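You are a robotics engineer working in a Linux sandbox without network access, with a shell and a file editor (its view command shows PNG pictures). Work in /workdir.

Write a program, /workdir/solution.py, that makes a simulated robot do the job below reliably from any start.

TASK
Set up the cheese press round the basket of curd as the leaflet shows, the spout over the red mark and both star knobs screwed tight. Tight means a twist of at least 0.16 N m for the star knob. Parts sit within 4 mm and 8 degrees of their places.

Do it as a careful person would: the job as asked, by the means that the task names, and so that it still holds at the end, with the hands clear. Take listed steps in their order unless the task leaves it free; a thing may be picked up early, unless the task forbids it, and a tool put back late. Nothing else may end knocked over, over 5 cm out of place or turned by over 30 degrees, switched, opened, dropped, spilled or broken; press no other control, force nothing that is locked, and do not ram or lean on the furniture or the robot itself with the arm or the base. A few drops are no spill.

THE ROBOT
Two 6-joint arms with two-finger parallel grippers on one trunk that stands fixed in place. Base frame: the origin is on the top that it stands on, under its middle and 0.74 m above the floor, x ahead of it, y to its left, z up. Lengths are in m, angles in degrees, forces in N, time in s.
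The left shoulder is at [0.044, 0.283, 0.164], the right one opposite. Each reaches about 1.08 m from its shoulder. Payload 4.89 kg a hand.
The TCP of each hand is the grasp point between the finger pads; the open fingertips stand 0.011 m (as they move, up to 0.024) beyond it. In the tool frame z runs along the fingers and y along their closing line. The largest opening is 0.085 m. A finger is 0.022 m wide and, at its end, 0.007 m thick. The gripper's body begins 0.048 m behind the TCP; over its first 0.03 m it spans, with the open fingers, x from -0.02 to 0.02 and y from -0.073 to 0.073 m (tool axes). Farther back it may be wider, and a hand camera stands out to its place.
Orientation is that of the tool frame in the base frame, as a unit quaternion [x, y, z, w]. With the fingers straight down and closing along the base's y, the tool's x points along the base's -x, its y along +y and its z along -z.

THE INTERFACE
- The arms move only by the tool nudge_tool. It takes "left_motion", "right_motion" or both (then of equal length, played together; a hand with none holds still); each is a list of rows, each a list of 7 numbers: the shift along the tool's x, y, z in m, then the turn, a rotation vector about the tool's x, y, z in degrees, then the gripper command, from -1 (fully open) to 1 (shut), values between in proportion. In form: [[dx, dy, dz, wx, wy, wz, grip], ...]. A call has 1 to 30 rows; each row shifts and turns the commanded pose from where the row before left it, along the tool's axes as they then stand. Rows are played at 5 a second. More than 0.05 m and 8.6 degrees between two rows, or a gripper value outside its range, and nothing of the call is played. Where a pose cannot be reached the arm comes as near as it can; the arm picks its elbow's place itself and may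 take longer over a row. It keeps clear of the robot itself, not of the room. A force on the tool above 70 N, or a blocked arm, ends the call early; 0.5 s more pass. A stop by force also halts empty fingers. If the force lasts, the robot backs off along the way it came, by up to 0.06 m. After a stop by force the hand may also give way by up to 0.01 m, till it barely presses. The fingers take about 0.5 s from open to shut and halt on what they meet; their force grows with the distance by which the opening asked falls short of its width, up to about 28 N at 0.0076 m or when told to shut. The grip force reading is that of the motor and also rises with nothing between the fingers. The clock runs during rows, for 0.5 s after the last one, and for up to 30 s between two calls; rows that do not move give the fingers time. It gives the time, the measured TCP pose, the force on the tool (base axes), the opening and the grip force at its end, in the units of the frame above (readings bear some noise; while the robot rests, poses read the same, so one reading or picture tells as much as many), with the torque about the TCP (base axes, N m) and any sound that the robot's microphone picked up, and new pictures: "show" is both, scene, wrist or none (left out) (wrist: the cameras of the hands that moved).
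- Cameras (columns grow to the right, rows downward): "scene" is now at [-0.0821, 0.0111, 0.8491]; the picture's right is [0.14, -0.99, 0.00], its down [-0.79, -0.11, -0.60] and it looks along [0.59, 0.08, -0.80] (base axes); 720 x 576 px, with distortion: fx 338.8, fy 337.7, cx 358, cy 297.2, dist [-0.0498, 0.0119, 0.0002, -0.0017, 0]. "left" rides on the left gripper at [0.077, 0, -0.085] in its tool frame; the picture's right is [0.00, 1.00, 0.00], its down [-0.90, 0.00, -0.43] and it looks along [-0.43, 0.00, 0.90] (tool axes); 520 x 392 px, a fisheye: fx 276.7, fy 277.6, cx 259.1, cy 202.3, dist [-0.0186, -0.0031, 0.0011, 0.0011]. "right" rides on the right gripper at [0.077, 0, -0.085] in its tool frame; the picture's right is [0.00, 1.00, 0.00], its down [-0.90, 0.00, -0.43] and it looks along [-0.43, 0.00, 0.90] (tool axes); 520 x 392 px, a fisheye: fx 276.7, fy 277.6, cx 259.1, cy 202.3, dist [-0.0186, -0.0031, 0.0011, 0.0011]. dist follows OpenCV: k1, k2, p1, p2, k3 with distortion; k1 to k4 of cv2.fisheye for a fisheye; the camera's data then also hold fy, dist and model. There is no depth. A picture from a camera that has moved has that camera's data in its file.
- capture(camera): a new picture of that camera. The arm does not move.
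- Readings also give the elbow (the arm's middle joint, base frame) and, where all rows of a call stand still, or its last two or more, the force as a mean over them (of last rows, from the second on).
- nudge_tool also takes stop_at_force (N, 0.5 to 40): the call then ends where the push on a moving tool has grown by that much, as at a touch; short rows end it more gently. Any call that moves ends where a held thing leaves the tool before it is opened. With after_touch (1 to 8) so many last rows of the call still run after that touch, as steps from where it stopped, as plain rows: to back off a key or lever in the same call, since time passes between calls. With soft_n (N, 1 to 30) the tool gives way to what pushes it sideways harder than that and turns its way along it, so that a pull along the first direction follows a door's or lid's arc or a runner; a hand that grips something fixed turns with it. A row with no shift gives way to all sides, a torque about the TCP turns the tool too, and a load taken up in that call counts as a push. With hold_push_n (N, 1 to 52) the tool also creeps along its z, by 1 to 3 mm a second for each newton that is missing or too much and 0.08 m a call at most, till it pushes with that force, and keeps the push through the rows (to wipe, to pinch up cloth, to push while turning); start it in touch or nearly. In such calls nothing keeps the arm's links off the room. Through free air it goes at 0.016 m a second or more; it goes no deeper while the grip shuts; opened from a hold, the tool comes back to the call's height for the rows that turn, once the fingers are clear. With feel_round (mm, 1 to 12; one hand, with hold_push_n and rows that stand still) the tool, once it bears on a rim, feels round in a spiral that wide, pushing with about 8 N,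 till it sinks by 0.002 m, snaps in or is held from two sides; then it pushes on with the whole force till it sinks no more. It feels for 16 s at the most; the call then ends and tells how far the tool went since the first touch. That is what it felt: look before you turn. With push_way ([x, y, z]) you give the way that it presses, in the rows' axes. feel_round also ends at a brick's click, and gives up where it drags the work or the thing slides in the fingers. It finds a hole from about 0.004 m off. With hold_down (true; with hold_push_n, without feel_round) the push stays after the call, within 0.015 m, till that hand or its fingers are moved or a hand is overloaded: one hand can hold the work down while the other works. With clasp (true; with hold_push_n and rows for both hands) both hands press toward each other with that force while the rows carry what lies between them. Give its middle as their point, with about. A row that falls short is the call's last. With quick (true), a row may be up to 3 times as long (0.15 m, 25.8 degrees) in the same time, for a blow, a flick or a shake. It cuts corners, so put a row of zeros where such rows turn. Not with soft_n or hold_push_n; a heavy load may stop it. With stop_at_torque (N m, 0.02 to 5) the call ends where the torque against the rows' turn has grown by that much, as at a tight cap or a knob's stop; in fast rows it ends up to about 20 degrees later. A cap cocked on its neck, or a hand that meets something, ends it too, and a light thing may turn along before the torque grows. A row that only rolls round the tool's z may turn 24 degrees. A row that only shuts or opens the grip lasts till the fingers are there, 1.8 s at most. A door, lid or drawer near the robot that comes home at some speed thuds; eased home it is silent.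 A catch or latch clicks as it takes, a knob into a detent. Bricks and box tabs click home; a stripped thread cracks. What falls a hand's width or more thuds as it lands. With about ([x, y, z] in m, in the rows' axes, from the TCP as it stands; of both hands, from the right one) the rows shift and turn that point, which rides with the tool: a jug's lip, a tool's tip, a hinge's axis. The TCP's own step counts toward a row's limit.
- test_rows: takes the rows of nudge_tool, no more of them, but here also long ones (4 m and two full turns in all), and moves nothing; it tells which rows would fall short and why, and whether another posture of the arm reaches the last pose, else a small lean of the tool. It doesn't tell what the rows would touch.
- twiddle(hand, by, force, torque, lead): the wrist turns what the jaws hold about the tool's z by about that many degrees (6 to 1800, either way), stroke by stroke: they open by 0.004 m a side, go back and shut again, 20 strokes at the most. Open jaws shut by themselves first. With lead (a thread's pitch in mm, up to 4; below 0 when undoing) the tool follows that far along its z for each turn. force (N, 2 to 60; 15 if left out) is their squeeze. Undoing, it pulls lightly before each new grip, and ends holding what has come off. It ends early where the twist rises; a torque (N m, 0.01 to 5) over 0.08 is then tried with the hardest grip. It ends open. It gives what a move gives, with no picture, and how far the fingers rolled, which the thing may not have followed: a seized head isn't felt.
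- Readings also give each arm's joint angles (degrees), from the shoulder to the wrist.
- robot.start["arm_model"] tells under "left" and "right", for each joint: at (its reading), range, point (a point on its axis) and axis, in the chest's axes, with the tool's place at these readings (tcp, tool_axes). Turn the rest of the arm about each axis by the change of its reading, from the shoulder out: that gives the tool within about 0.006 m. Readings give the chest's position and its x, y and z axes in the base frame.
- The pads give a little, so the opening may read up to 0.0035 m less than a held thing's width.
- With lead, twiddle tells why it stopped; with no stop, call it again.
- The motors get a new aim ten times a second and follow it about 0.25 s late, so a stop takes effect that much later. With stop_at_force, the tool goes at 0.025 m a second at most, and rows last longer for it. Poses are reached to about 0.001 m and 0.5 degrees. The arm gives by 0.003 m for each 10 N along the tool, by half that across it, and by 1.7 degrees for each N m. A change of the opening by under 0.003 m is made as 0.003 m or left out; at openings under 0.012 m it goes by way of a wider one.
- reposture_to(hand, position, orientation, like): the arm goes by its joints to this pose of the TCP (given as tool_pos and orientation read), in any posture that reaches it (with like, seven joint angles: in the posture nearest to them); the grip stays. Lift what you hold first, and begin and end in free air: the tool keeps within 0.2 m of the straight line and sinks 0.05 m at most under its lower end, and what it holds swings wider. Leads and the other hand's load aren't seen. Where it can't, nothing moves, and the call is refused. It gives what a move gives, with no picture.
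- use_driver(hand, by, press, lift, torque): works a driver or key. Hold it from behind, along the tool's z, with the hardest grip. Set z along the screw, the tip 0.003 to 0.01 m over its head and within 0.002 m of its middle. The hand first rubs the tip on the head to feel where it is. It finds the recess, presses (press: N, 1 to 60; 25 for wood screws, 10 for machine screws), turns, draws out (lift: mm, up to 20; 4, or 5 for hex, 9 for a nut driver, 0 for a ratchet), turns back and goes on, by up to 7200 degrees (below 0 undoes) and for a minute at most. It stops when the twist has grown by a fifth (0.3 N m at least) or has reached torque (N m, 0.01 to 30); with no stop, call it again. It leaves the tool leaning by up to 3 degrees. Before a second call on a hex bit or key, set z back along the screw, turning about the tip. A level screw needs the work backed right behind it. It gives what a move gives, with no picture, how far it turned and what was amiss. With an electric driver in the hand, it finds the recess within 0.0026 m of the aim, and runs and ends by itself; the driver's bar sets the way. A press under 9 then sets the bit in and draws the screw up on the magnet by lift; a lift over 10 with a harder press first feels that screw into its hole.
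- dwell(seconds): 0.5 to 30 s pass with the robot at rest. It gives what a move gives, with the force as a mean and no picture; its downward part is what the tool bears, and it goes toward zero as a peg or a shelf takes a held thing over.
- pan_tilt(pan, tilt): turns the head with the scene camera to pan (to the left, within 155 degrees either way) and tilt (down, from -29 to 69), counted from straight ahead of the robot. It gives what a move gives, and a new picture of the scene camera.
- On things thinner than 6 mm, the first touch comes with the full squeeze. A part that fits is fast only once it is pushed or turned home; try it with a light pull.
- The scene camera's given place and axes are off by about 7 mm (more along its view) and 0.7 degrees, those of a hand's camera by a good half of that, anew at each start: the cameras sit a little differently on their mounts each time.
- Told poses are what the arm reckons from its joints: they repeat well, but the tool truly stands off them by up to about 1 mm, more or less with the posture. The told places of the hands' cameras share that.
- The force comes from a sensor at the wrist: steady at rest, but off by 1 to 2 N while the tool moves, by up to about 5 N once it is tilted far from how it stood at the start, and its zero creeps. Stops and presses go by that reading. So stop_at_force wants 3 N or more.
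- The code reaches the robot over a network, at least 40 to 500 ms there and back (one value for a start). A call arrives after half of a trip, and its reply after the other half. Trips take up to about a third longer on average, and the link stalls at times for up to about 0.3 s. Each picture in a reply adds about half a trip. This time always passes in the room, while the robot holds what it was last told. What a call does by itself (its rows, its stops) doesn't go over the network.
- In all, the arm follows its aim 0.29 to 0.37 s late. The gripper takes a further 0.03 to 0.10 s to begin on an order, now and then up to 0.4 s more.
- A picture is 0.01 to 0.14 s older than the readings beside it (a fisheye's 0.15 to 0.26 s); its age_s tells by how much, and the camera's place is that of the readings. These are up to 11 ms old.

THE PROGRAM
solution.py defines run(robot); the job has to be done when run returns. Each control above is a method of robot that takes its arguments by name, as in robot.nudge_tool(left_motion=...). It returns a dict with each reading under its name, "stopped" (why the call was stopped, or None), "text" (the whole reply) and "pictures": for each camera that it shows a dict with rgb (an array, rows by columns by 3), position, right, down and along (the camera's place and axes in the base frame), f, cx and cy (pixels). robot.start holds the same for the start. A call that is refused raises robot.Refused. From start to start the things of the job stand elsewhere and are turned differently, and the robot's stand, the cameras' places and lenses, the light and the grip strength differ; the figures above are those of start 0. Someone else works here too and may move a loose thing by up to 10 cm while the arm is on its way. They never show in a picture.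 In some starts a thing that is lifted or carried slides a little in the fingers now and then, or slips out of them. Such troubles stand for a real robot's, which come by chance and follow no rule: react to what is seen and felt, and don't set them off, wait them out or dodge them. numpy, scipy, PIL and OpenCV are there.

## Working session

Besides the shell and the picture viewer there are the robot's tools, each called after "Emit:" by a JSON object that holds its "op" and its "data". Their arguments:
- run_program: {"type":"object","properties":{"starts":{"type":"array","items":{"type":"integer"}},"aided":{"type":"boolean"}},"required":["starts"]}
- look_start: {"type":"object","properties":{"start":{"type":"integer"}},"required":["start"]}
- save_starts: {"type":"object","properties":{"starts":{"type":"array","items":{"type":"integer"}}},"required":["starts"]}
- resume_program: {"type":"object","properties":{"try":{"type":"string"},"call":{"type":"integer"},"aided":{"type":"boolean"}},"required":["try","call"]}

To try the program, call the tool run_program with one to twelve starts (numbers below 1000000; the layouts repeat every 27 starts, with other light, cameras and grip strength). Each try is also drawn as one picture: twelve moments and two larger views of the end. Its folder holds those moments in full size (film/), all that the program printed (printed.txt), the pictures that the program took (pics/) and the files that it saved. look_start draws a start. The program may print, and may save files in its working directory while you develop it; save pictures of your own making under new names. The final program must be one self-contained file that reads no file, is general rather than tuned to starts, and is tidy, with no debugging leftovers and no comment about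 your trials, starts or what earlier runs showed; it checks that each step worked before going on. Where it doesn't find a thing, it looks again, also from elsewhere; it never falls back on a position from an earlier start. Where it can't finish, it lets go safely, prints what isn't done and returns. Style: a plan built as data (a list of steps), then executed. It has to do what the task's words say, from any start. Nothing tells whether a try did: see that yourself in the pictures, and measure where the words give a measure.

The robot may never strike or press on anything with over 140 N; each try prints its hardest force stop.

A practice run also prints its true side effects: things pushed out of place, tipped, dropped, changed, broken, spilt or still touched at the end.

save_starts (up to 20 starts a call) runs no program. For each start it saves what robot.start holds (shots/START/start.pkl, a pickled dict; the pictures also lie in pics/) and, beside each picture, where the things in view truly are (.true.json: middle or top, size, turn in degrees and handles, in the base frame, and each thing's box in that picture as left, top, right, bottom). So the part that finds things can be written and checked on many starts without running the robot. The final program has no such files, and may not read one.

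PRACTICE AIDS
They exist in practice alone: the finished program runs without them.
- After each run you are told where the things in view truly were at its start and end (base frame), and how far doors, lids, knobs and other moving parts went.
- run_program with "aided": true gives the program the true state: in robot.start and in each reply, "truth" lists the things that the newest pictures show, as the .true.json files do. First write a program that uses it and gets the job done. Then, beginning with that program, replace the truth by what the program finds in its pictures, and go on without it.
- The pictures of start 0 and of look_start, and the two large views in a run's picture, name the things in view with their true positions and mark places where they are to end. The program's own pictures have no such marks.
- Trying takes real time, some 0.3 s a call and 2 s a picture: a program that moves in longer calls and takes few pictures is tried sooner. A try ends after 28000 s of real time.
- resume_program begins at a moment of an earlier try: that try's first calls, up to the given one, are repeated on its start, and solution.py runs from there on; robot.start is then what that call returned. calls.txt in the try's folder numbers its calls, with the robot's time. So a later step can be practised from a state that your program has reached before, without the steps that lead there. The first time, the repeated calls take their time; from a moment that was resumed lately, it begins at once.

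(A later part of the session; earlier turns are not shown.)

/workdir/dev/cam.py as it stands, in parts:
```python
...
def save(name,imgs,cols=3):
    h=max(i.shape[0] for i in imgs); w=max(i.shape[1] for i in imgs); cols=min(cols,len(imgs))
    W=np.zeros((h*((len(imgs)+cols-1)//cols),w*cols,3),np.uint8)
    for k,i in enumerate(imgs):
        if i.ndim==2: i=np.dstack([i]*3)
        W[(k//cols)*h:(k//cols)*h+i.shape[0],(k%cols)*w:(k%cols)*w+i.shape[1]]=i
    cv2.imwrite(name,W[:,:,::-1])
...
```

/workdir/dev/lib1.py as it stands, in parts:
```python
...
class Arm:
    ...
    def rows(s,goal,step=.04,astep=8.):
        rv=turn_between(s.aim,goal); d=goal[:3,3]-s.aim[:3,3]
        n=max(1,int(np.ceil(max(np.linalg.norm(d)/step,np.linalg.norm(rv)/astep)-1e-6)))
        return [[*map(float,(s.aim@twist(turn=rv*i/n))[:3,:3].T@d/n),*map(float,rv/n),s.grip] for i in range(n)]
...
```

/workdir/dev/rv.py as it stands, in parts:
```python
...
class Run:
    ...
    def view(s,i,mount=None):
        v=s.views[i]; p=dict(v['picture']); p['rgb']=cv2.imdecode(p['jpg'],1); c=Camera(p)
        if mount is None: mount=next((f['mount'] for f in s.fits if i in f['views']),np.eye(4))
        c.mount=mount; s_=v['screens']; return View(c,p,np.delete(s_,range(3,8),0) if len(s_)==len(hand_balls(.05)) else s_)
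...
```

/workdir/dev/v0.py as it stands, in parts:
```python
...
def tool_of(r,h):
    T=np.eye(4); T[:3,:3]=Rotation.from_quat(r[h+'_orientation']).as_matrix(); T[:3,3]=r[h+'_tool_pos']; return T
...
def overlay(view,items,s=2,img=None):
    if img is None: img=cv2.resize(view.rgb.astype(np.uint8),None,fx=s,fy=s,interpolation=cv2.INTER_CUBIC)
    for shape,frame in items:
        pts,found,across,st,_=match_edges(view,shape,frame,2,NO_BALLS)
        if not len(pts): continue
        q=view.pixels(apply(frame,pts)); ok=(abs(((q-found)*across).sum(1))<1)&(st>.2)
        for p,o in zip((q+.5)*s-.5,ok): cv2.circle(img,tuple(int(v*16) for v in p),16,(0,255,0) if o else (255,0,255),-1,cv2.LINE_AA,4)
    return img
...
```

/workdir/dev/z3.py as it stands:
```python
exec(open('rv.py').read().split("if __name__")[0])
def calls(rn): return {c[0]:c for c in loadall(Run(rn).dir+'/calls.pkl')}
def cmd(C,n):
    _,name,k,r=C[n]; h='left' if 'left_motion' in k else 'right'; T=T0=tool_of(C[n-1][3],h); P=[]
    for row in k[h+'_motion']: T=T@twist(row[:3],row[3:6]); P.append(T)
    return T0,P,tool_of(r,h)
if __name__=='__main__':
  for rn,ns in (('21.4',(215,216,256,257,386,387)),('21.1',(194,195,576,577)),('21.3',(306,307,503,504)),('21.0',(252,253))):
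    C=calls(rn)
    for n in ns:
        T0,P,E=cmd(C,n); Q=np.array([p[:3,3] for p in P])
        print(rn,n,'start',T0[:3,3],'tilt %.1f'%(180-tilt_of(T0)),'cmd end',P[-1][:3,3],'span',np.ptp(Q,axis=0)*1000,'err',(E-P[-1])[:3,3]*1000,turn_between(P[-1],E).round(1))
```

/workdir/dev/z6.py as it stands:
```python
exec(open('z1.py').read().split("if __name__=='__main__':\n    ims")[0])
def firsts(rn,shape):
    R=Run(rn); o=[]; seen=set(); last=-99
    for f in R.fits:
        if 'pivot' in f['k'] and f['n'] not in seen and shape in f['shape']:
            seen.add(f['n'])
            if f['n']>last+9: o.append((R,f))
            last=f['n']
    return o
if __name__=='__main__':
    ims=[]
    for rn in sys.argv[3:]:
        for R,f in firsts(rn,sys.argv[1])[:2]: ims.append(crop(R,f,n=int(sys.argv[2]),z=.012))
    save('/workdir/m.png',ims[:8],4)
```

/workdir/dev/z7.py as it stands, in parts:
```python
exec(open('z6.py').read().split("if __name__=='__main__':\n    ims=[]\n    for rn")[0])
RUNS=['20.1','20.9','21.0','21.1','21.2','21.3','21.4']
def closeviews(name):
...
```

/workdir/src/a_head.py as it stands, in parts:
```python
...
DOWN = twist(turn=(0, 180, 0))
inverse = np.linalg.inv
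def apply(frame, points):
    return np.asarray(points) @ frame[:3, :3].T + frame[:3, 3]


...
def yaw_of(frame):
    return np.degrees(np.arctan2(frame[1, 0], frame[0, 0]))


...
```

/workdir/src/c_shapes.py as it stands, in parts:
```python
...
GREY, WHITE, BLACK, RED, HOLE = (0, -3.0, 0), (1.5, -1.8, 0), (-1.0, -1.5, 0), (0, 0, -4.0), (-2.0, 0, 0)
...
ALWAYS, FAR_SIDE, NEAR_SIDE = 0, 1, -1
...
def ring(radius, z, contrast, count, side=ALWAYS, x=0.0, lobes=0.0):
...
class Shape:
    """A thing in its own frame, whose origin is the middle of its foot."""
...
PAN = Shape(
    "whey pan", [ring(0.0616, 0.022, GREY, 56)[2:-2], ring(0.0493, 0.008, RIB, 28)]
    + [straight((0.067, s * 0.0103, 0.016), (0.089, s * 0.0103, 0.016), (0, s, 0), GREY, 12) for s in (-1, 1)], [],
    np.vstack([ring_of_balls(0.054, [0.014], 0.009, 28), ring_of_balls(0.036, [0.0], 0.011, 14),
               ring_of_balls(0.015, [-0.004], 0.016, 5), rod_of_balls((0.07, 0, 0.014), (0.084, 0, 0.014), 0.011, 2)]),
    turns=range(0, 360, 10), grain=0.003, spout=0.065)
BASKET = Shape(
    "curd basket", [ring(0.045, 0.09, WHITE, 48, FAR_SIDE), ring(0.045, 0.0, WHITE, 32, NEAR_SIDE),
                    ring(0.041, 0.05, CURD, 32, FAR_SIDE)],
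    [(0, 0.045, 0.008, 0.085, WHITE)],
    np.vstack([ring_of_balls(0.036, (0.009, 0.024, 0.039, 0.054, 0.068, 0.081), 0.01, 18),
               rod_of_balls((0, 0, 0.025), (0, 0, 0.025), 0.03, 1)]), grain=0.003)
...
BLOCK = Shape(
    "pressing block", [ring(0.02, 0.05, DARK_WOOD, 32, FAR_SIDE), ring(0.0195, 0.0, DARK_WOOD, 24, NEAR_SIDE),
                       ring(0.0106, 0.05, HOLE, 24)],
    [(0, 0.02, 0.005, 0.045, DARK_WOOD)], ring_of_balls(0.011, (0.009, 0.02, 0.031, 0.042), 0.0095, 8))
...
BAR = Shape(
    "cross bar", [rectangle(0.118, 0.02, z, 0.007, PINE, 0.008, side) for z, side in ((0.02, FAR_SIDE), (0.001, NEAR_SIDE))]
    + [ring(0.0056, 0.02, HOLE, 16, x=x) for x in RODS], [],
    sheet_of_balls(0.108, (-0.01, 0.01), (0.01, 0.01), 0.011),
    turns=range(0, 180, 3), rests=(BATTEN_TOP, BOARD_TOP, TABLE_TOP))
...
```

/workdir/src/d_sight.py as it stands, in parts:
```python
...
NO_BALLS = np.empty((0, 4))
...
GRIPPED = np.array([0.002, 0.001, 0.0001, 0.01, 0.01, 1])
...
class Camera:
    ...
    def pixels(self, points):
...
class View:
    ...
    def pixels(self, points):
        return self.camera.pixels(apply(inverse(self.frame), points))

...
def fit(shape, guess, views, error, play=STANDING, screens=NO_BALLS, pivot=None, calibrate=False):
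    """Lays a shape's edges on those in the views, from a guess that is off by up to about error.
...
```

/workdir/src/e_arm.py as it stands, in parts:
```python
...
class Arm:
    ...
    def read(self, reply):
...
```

```bash
cd /workdir/dev && cat > z8.py <<'E'
exec(open('z7.py').read().split("if __name__=='__main__':\n  N=")[0])
N=GREY
NEAR={'collar':Shape('c',[ring(.0129,.018,N,32,FAR_SIDE),ring(.0125,0,N,32,NEAR_SIDE),ring(.0055,.018,N,16)],[],NO_BALLS,any_ground=True),
'knob':Shape('c',[ring(.0189,.024,N,48,lobes=.0017),ring(.0189,.0135,N,48,NEAR_SIDE,lobes=.0017)],[],NO_BALLS,any_ground=True),
'disc':Shape('c',[ring(.04,.012,N,48,FAR_SIDE),ring(.0394,.012,N,48,NEAR_SIDE),ring(.0394,.001,N,48,NEAR_SIDE),ring(.0095,.046,N,24,FAR_SIDE)],[],NO_BALLS,any_ground=True),
'block':Shape('c',[ring(.0202,.05,N,32,FAR_SIDE),ring(.0192,0,N,24,NEAR_SIDE),ring(.0106,.05,N,24)],BLOCK.flanks,NO_BALLS,any_ground=True),
'bar':replace(BAR,any_ground=True),'basket':replace(BASKET,any_ground=True),'pan':PAN}
if __name__=='__main__':
 for rn in sys.argv[1:]:
  R=Run(rn); seen=set(); last=-99;k=0
  for f in R.fits:
    if 'pivot' in f['k'] and f['n'] not in seen:
        seen.add(f['n']); v=R.view(f['views'][-1],f['mount']); T=f['k']['pivot']; name=[n for n in NEAR if n in f['shape']][0]
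        if f['n']>last+12: G=inverse(T)@f['guess']; k=0; print(); print(rn,f['n'],name,end=' ')
        last=f['n']; k+=1
        if k>3: continue
        r=fit(NEAR[name],T@G,[v],.002,GRIPPED,pivot=T); H=inverse(T)@r.frame; c=inverse(T)@v.told
        print('cam',(c[:3,3]*1000).round(1),'d',((H-G)[:3,3]*1000).round(1),'q%.2f'%r.quality,end=' | ')
E
python3 z8.py 21.3 21.1 21.0 | cut -c1-230
```

```text
21.3 33 pan cam [ 76.6   0.8 -84.1] d [-0.6 -0.9  0.1] q0.73 | cam [ 76.5  -0.  -84. ] d [-1.3 -0.5  0.1] q0.77 | cam [ 76.2  -0.3 -84. ] d [ 0.2 -2.6  0. ] q0.14 | 
21.3 80 basket cam [ 76.7  -0.8 -83.9] d [0.2 1.3 0. ] q0.79 | cam [ 76.6   0.3 -84.4] d [ 0.1  2.3 -0. ] q0.87 | 
21.3 126 disc cam [ 76.5  -0.1 -83.9] d [ 1.7 -0.7 -0. ] q0.42 | cam [ 76.4   0.5 -84. ] d [1.6 0.7 0. ] q0.42 | 
21.3 146 block cam [ 77.3   0.3 -83.9] d [0.8 0.4 0.1] q0.90 | cam [ 76.6   0.3 -84.1] d [0.2 0.7 0. ] q0.81 | 
21.3 166 bar cam [ 77.2  -0.1 -83.9] d [-0.4  0.   0. ] q0.94 | cam [ 76.5  -0.  -84.3] d [-0.9  0.7 -0. ] q0.87 | 
21.3 186 collar cam [ 77.    0.5 -84.4] d [0.6 0.7 0. ] q1.00 | cam [ 76.4   0.4 -84.1] d [0.3 0.8 0. ] q0.88 | 
21.3 208 collar cam [ 77.1   0.4 -84. ] d [0.2 0.6 0. ] q0.98 | cam [ 76.3   0.1 -84. ] d [-0.6  0.6  0. ] q0.95 | 
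21.3 229 knob cam [ 76.7  -0.5 -84.1] d [-0.   0.2  0. ] q0.84 | cam [ 77.2  -0.5 -84.2] d [ 0.1 -0.3  0. ] q0.67 | cam [ 77.2  -0.1 -84.2] d [0.1 0.2 0. ] q0.72 | 
21.3 345 knob cam [ 76.5  -0.2 -83.8] d [0.4 0.3 0.1] q0.78 | cam [ 77.3  -0.2 -84.1] d [0.5 0.  0.1] q0.69 | cam [ 76.8  -0.5 -84. ] d [ 0.2 -0.1  0.1] q0.62 | 
21.3 418 knob cam [ 77.2  -0.6 -84. ] d [-1.3 -0.5 -0. ] q0.65 | cam [ 76.9  -0.3 -83.9] d [-1.5 -0.3 -0. ] q0.67 | cam [ 76.7  -0.8 -83.8] d [-1.4 -0.5 -0. ] q0.70 | 
21.3 470 knob cam [ 76.4  -0.4 -84.4] d [-0.4  0.3  0. ] q0.83 | cam [ 77.2  -0.3 -84.2] d [-0.2 -0.1  0.1] q0.60 | 
21.3 495 knob cam [ 76.6  -0.2 -84. ] d [ 1.2 -0.   0.1] q0.48 | cam [ 77.   -0.2 -84.2] d [1.4 0.3 0.1] q0.47 | 
21.1 33 pan cam [ 77.5   0.4 -83.8] d [ 0.5 -1.7  0.1] q0.83 | cam [ 76.6   0.3 -83.9] d [-0.2 -1.1  0.1] q0.72 | 
21.1 54 basket cam [ 76.3  -0.3 -83.8] d [0.3 1.4 0. ] q0.70 | cam [ 76.9   0.5 -84. ] d [ 0.8  1.5 -0. ] q0.90 | 
21.1 75 disc cam [ 76.6   0.1 -83.9] d [-0.2 -0.1 -0. ] q0.56 | cam [ 77.1   0.5 -83.6] d [ 0.4 -0.1  0. ] q0.59 | 
21.1 95 block cam [ 77.5   0.1 -83.8] d [ 0.5 -0.2  0.1] q0.93 | cam [ 76.8   0.6 -84. ] d [-0.1  0.1  0. ] q0.91 | 
21.1 115 bar cam [ 77.5   0.1 -83.8] d [ 0.3 -0.2 -0. ] q0.84 | cam [ 76.8   0.8 -84. ] d [-0.1  0.5  0. ] q0.65 | 
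21.1 135 collar cam [ 77.6  -0.2 -84. ] d [ 0.4 -0.6  0. ] q0.97 | cam [ 76.6   0.4 -84.1] d [-0.3  0.2  0. ] q0.97 | 
21.1 157 collar cam [ 77.6  -0.1 -83.9] d [ 0.8 -0.4  0. ] q0.95 | cam [ 76.4   0.6 -84. ] d [-0.3  0.3  0. ] q0.98 | cam [ 76.5   0.8 -84.1] d [-0.2  0.4  0. ] q0.95 | 
21.1 188 knob cam [ 76.7   0.5 -83.9] d [0.  0.4 0.1] q0.73 | cam [ 76.7  -0.7 -83.8] d [ 1.3 -0.1  0. ] q0.52 | cam [ 76.6  -0.6 -84.1] d [ 1.1 -0.2  0. ] q0.47 | 
21.1 277 knob cam [ 76.2  -0.6 -84.2] d [-0.2 -0.2 -0. ] q0.83 | cam [ 76.4  -0.7 -84. ] d [ 0. -0. -0.] q0.85 | cam [ 76.1  -0.5 -83.9] d [-0.2 -0.1 -0. ] q0.81 | 
21.1 329 knob cam [ 76.6  -0.8 -84. ] d [ 0.2 -0.1  0.1] q0.70 | 
21.1 356 knob cam [ 76.3   0.1 -83.9] d [ 1.3 -0.2  0. ] q0.35 | cam [ 76.5  -0.7 -83.8] d [2.1 0.1 0. ] q0.41 | cam [ 76.5  -0.6 -83.6] d [ 1.6 -0.1  0. ] q0.30 | 
21.1 475 knob cam [ 76.3   0.2 -84. ] d [ 1.6 -0.3  0. ] q0.47 | cam [ 76.5  -0.7 -83.9] d [ 3.1 -0.8 -0. ] q0.31 | cam [ 76.3  -0.3 -84. ] d [ 2.9 -0.2  0. ] q0.37 | 
21.1 559 knob cam [ 76.7   0.4 -84.2] d [0.  0.1 0.1] q0.83 | cam [ 76.4  -0.4 -83.7] d [ 0.  -0.7  0.1] q0.64 | cam [ 76.4  -0.1 -84.1] d [-0.6 -0.3  0.1] q0.71 | 
21.1 679 knob cam [ 76.1   0.3 -83.8] d [ 1.  -0.6  0.1] q0.45 | cam [ 76.4  -0.8 -84. ] d [ 0.6 -0.3  0. ] q0.49 | 
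21.1 695 knob cam [ 76.2  -0.4 -84.1] d [-0.2  0.2  0. ] q0.58 | 
21.1 709 knob cam [ 76.3  -0.8 -84. ] d [ 1.7 -0.6  0. ] q0.32 | cam [ 76.5  -0.8 -83.8] d [-0.4 -0.4  0. ] q0.38 | cam [ 76.5  -0.7 -84.1] d [-0.5 -0.1 -0. ] q0.42 | 
21.1 809 knob cam [ 76.2   0.  -83.9] d [-0.4 -0.2  0.1] q0.76 | cam [ 76.6  -0.3 -84.1] d [-0.4 -0.7  0.1] q0.75 | cam [ 76.6  -0.5 -84.1] d [ 1.2  0.6 -0. ] q0.41 | 
21.1 994 knob cam [ 76.4  -0.2 -83.7] d [-0.2 -0.3  0.1] q0.69 | cam [ 76.6  -0.6 -83.9] d [2.  0.3 0. ] q0.45 | cam [ 76.5  -0.8 -84. ] d [ 1.2 -0.4  0.1] q0.42 | 
21.1 1126 knob cam [ 76.4   0.2 -83.7] d [0.3 0.2 0. ] q0.66 | cam [ 76.5  -0.6 -83.9] d [-0.2 -0.9  0.1] q0.80 | 
21.0 44 pan cam [ 76.6  -0.2 -83.7] d [0.1 1.1 0.1] q0.64 | cam [ 77.2  -0.6 -84. ] d [0.9 0.5 0.1] q0.63 | 
21.0 65 basket cam [ 76.1   0.2 -84. ] d [-0.8  1.8  0. ] q0.87 | cam [ 76.9  -0.3 -84. ] d [0.8 1.8 0. ] q0.52 | 
21.0 105 disc cam [ 77.2  -0.5 -85.8] d [ 0.6 -0.8  0.1] q0.56 | cam [ 76.2  -0.2 -85.7] d [-0.  -0.4 -0. ] q0.62 | 
21.0 125 block cam [ 76.9  -0.8 -85.7] d [ 0.6 -1.   0.1] q0.77 | cam [ 76.4  -0.3 -85.9] d [ 0.1 -0.4  0. ] q0.84 | 
21.0 145 bar cam [ 76.2  -0.4 -85.7] d [-0.4 -0.5  0. ] q0.70 | cam [ 76.5   0.5 -85.6] d [-0.8  0.9  0. ] q0.33 | 
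21.0 167 collar cam [ 76.5   0.7 -86.1] d [0.4 0.7 0. ] q0.88 | cam [ 76.6  -0.2 -85.8] d [ 0.3 -0.   0. ] q0.83 | cam [ 76.5  -0.3 -85.6] d [ 0.4 -0.1  0. ] q0.84 | 
21.0 222 collar cam [ 76.9  -0.7 -85.9] d [ 0.2 -0.9  0. ] q0.93 | cam [ 76.2  -0.3 -85.5] d [-0.3 -0.1 -0. ] q0.81 | 
21.0 246 knob cam [ 76.6  -0.7 -85.9] d [-0.2 -0.6  0.1] q0.72 | cam [ 77.5  -0.3 -85.8] d [1.9 0.2 0.1] q0.38 | cam [ 77.6  -0.2 -85.7] d [ 2.1 -0.3  0.1] q0.54 | 
21.0 386 knob cam [ 76.7  -0.3 -85.8] d [-0.1 -0.3  0.1] q0.64 | cam [ 77.2  -0.2 -85.9] d [ 0.4 -0.2  0.1] q0.69 | cam [ 77.6  -0.  -85.6] d [ 0.9 -0.2  0.1] q0.56 | 
21.0 442 knob cam [ 77.7  -0.3 -85.5] d [ 0.  -0.2 -0. ] q0.75 | 
21.0 471 knob cam [ 77.   -0.4 -85.7] d [ 1.1 -0.4  0. ] q0.60 | 
21.0 487 knob cam [ 76.7  -0.5 -85.8] d [5.7 0.5 0. ] q0.43 | 
21.0 503 knob cam [ 76.8  -0.7 -85.8] d [ 1.4 -0.6  0. ] q0.53 | 
21.0 519 knob cam [ 76.5  -0.9 -85.6] d [ 1.3 -0.7  0. ] q0.62 | 
21.0 540 knob cam [ 76.5  -0.8 -85.6] d [ 0.8 -0.5  0. ] q0.62 | 
21.0 560 knob cam [ 76.7  -1.  -85.6] d [ 5.  -0.3  0. ] q0.44 | 
21.0 580 knob cam [ 76.7  -0.5 -85.6] d [ 0.8 -0.4  0. ] q0.60 | 
```

```bash
cd /workdir/dev && cat > z9.py <<'E'
exec(open('z3.py').read().split("if __name__=='__main__':\n  for rn")[0])
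for rn in ('21.3','21.0','20.9'):
    R=Run(rn); C=calls(rn); rows={'left':[],'right':[]}
    for i,v in R.views.items():
        c=C.get(v['n']); p=v['picture']
        if p.get('model')!='fisheye': continue
        h='left' if 'left_motion' in c[2] else 'right'; T=tool_of(c[3],h); V=np.eye(4); V[:3,:3]=np.column_stack([p[k] for k in('right','down','along')]); V[:3,3]=p['position']
        Q=inverse(T)@V; rv=Rotation.from_matrix(Q[:3,:3])
        rows[h].append((v['n'],*T[:3,3],yaw_of(T@DOWN),*(1000*(V[:3,3]-apply(T,(.077,0,-.085)))),*rv.as_rotvec(degrees=True)))
    for h in rows:
        a=np.array(rows[h])
        if len(a): print(rn,h,len(a),'mean',a[:,5:].mean(0),'sd',a[:,5:].std(0))
        if rn=='21.3' and len(a): print(a[:22].round(2)); print(p['position'],p['right'],c[3][h+'_orientation'])
E
python3 z9.py
```

```text
21.3 right 125 mean [  0.1883   0.4637  -0.9122 -20.0139 -19.9533  88.4102] sd [0.2082 0.215  0.1525 0.0919 0.131  0.0492]
[[  4.     0.36   0.04   0.27  43.07   0.31   0.63  -1.06 -20.04 -19.84  88.53]
 [  6.     0.36   0.04   0.27 -47.39   0.16   0.17  -1.14 -19.74 -19.97  88.42]
 [  8.     0.4    0.08   0.35 -46.92   0.14   0.29  -0.82 -19.8  -19.9   88.39]
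 [ 10.     0.36   0.04   0.35  42.45   0.33   0.68  -0.81 -20.06 -19.81  88.46]
 [ 12.     0.32  -0.01   0.35 132.61   0.     0.61  -1.16 -20.11 -19.95  88.38]
 [ 14.     0.36   0.04   0.27 132.61   0.     0.31  -1.06 -20.09 -19.97  88.39]
 [ 16.     0.15  -0.15   0.28  43.28   0.31   0.37  -0.96 -19.91 -19.81  88.45]
 [ 18.     0.15  -0.15   0.28 132.82   0.05   1.01  -1.02 -20.14 -19.99  88.41]
 [ 20.     0.53   0.23   0.28  44.77   0.14   0.55  -0.86 -19.98 -19.93  88.44]
 [ 23.     0.19  -0.2    0.2  164.26   0.05   0.71  -1.18 -20.22 -20.01  88.37]
 [ 25.     0.19  -0.2    0.1  164.83  -0.02   0.52  -0.84 -20.05 -20.06  88.41]
 [ 28.     0.19  -0.2    0.05 164.71  -0.21   0.65  -0.69 -20.07 -20.03  88.41]
 [ 33.     0.33  -0.02   0.27  -9.64   0.51   0.7   -0.9  -19.83 -19.93  88.52]
 [ 37.     0.4    0.03   0.08  81.24   0.12   0.51  -0.95 -20.12 -19.9   88.5 ]
 [ 42.     0.4    0.03   0.08  81.26   0.41   0.72  -1.01 -20.03 -19.84  88.43]
 [ 47.     0.4    0.03   0.09  82.71   0.27   0.25  -0.83 -20.06 -19.89  88.41]
 [ 53.     0.4    0.03   0.09  82.71   0.55   0.7   -0.75 -20.07 -19.76  88.43]
 [ 58.     0.4    0.03   0.09  82.3    0.59   0.29  -0.86 -20.2  -19.86  88.42]
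 [ 63.     0.4    0.03   0.09  82.78   0.39   0.62  -0.89 -20.01 -19.84  88.4 ]
 [ 68.     0.4    0.03   0.24  82.78   0.09   0.42  -0.59 -20.02 -19.77  88.49]
 [ 71.     0.05  -0.13   0.25  59.49   0.14   0.45  -0.73 -19.95 -19.94  88.44]
 [ 73.     0.05  -0.12   0.15  58.41   0.04   0.69  -0.8  -19.98 -19.85  88.38]]
[0.3805 0.0296 0.3398] [-0.9349  0.355   0.0065] [-0.568, 0.823, 0.002, 0.001]
21.0 left 108 mean [  0.529   -0.3963   0.7214 -20.0046 -20.0021  88.4112] sd [0.1857 0.1833 0.149  0.0537 0.0641 0.0401]
21.0 right 22 mean [  0.5478  -0.216   -1.1795 -20.0145 -20.0205  88.398 ] sd [0.1804 0.1345 0.1502 0.0614 0.0437 0.0486]
20.9 right 65 mean [ -0.0895   0.4437  -0.9168 -19.9819 -19.9915  88.4208] sd [0.2098 0.1868 0.1771 0.0529 0.0456 0.0501]
```

```bash
cd /workdir/dev && cat > z10.py <<'E'
exec(open('z8.py').read().split("if __name__=='__main__':\n for rn")[0])
ims=[]
for rn,n,v,g,pv,kind in closeviews('disc'):
    if kind=='hand':
        r=fit(NEAR['disc'],g,[v],.002,GRIPPED,pivot=pv); s=4; im=overlay(v,[(NEAR['disc'],r.frame)],s); c=(v.pixels(apply(r.frame,[[0,0,.015]]))[0]*s).astype(int); k=100*s
        im=cv2.resize(im[c[1]-k:c[1]+k,c[0]-k:c[0]+k],(640,640),interpolation=cv2.INTER_AREA); cv2.putText(im,'%s %d q%.2f'%(rn,n,r.quality),(10,25),0,.7,(255,255,0),2); ims.append(im)
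save('/workdir/m.png',ims,3)
E
python3 z10.py; grep -A12 'insert right pressing disc' ../runs/021_start3/printed.txt | cut -c1-150 | tail -14
```

```text
[124 220] > insert right pressing disc (0.5836,0.1479,0.0646,y-145.4,t0.0) lean 0 spin 300 score 0.054 
[126 226]       T pressing disc [0.34, 0.039, 0.254] 116.0 0 [0.23, 0.277]
[126 226]     fit pressing disc 1 (0.3412,0.0382,0.2340,y75.3,t0.5) d [ 0.9 -1.2  0. ] q0.52 s0.69  
[126 226]     fit pressing disc 1 (0.3396,0.0389,0.2303,y75.3,t1.3) d [-0.6 -0.4 -3.7] q0.77 s0.71  
[126 226]     fit press 1 (0.3413,0.0402,-0.0000,y45.2,t0.0) d [ 0.1  0.2 -0. ] q0.93 s0.85  
[128 234]    r nudge 18 {'stop_at_force': 6} [0.3389, 0.0384, 0.1822] F [0.3, 0.3, -0.8] Mz 0.01 gap 0.0195   
[129 235]       T pressing disc [0.34, 0.038, 0.152] 26.0 1 [0.129, 0.176]
[129 235]     fit pressing disc 1 (0.3390,0.0388,0.1289,y-14.6,t0.3) d [-0.5 -0.2  0. ] q0.74 s0.71  
[129 235]     fit pressing disc 1 (0.3389,0.0388,0.1291,y-14.6,t0.5) d [-0.6 -0.2  0.2] q0.79 s0.71  
[129 235]     fit press 2 (0.3416,0.0403,-0.0002,y45.3,t0.0) d [ 0.3  0.  -0.2] q0.92 s0.71  
[130 236]       settle [-1.7 -0.1  3.9] -> [-0.5  0.  -0.6] [ 0.1  -0.36  0.37]
[131 242]    r nudge 24 {'stop_at_force': 4.0} [0.342, 0.0383, 0.1343] F [0.5, 0.1, 0.1] Mz 0.02 gap 0.0195 TOUCH  
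[132 243]    r nudge 1  [0.3408, 0.0386, 0.1342] F [0.4, 0.4, 0.2] Mz 0.01 gap 0.0357   
```

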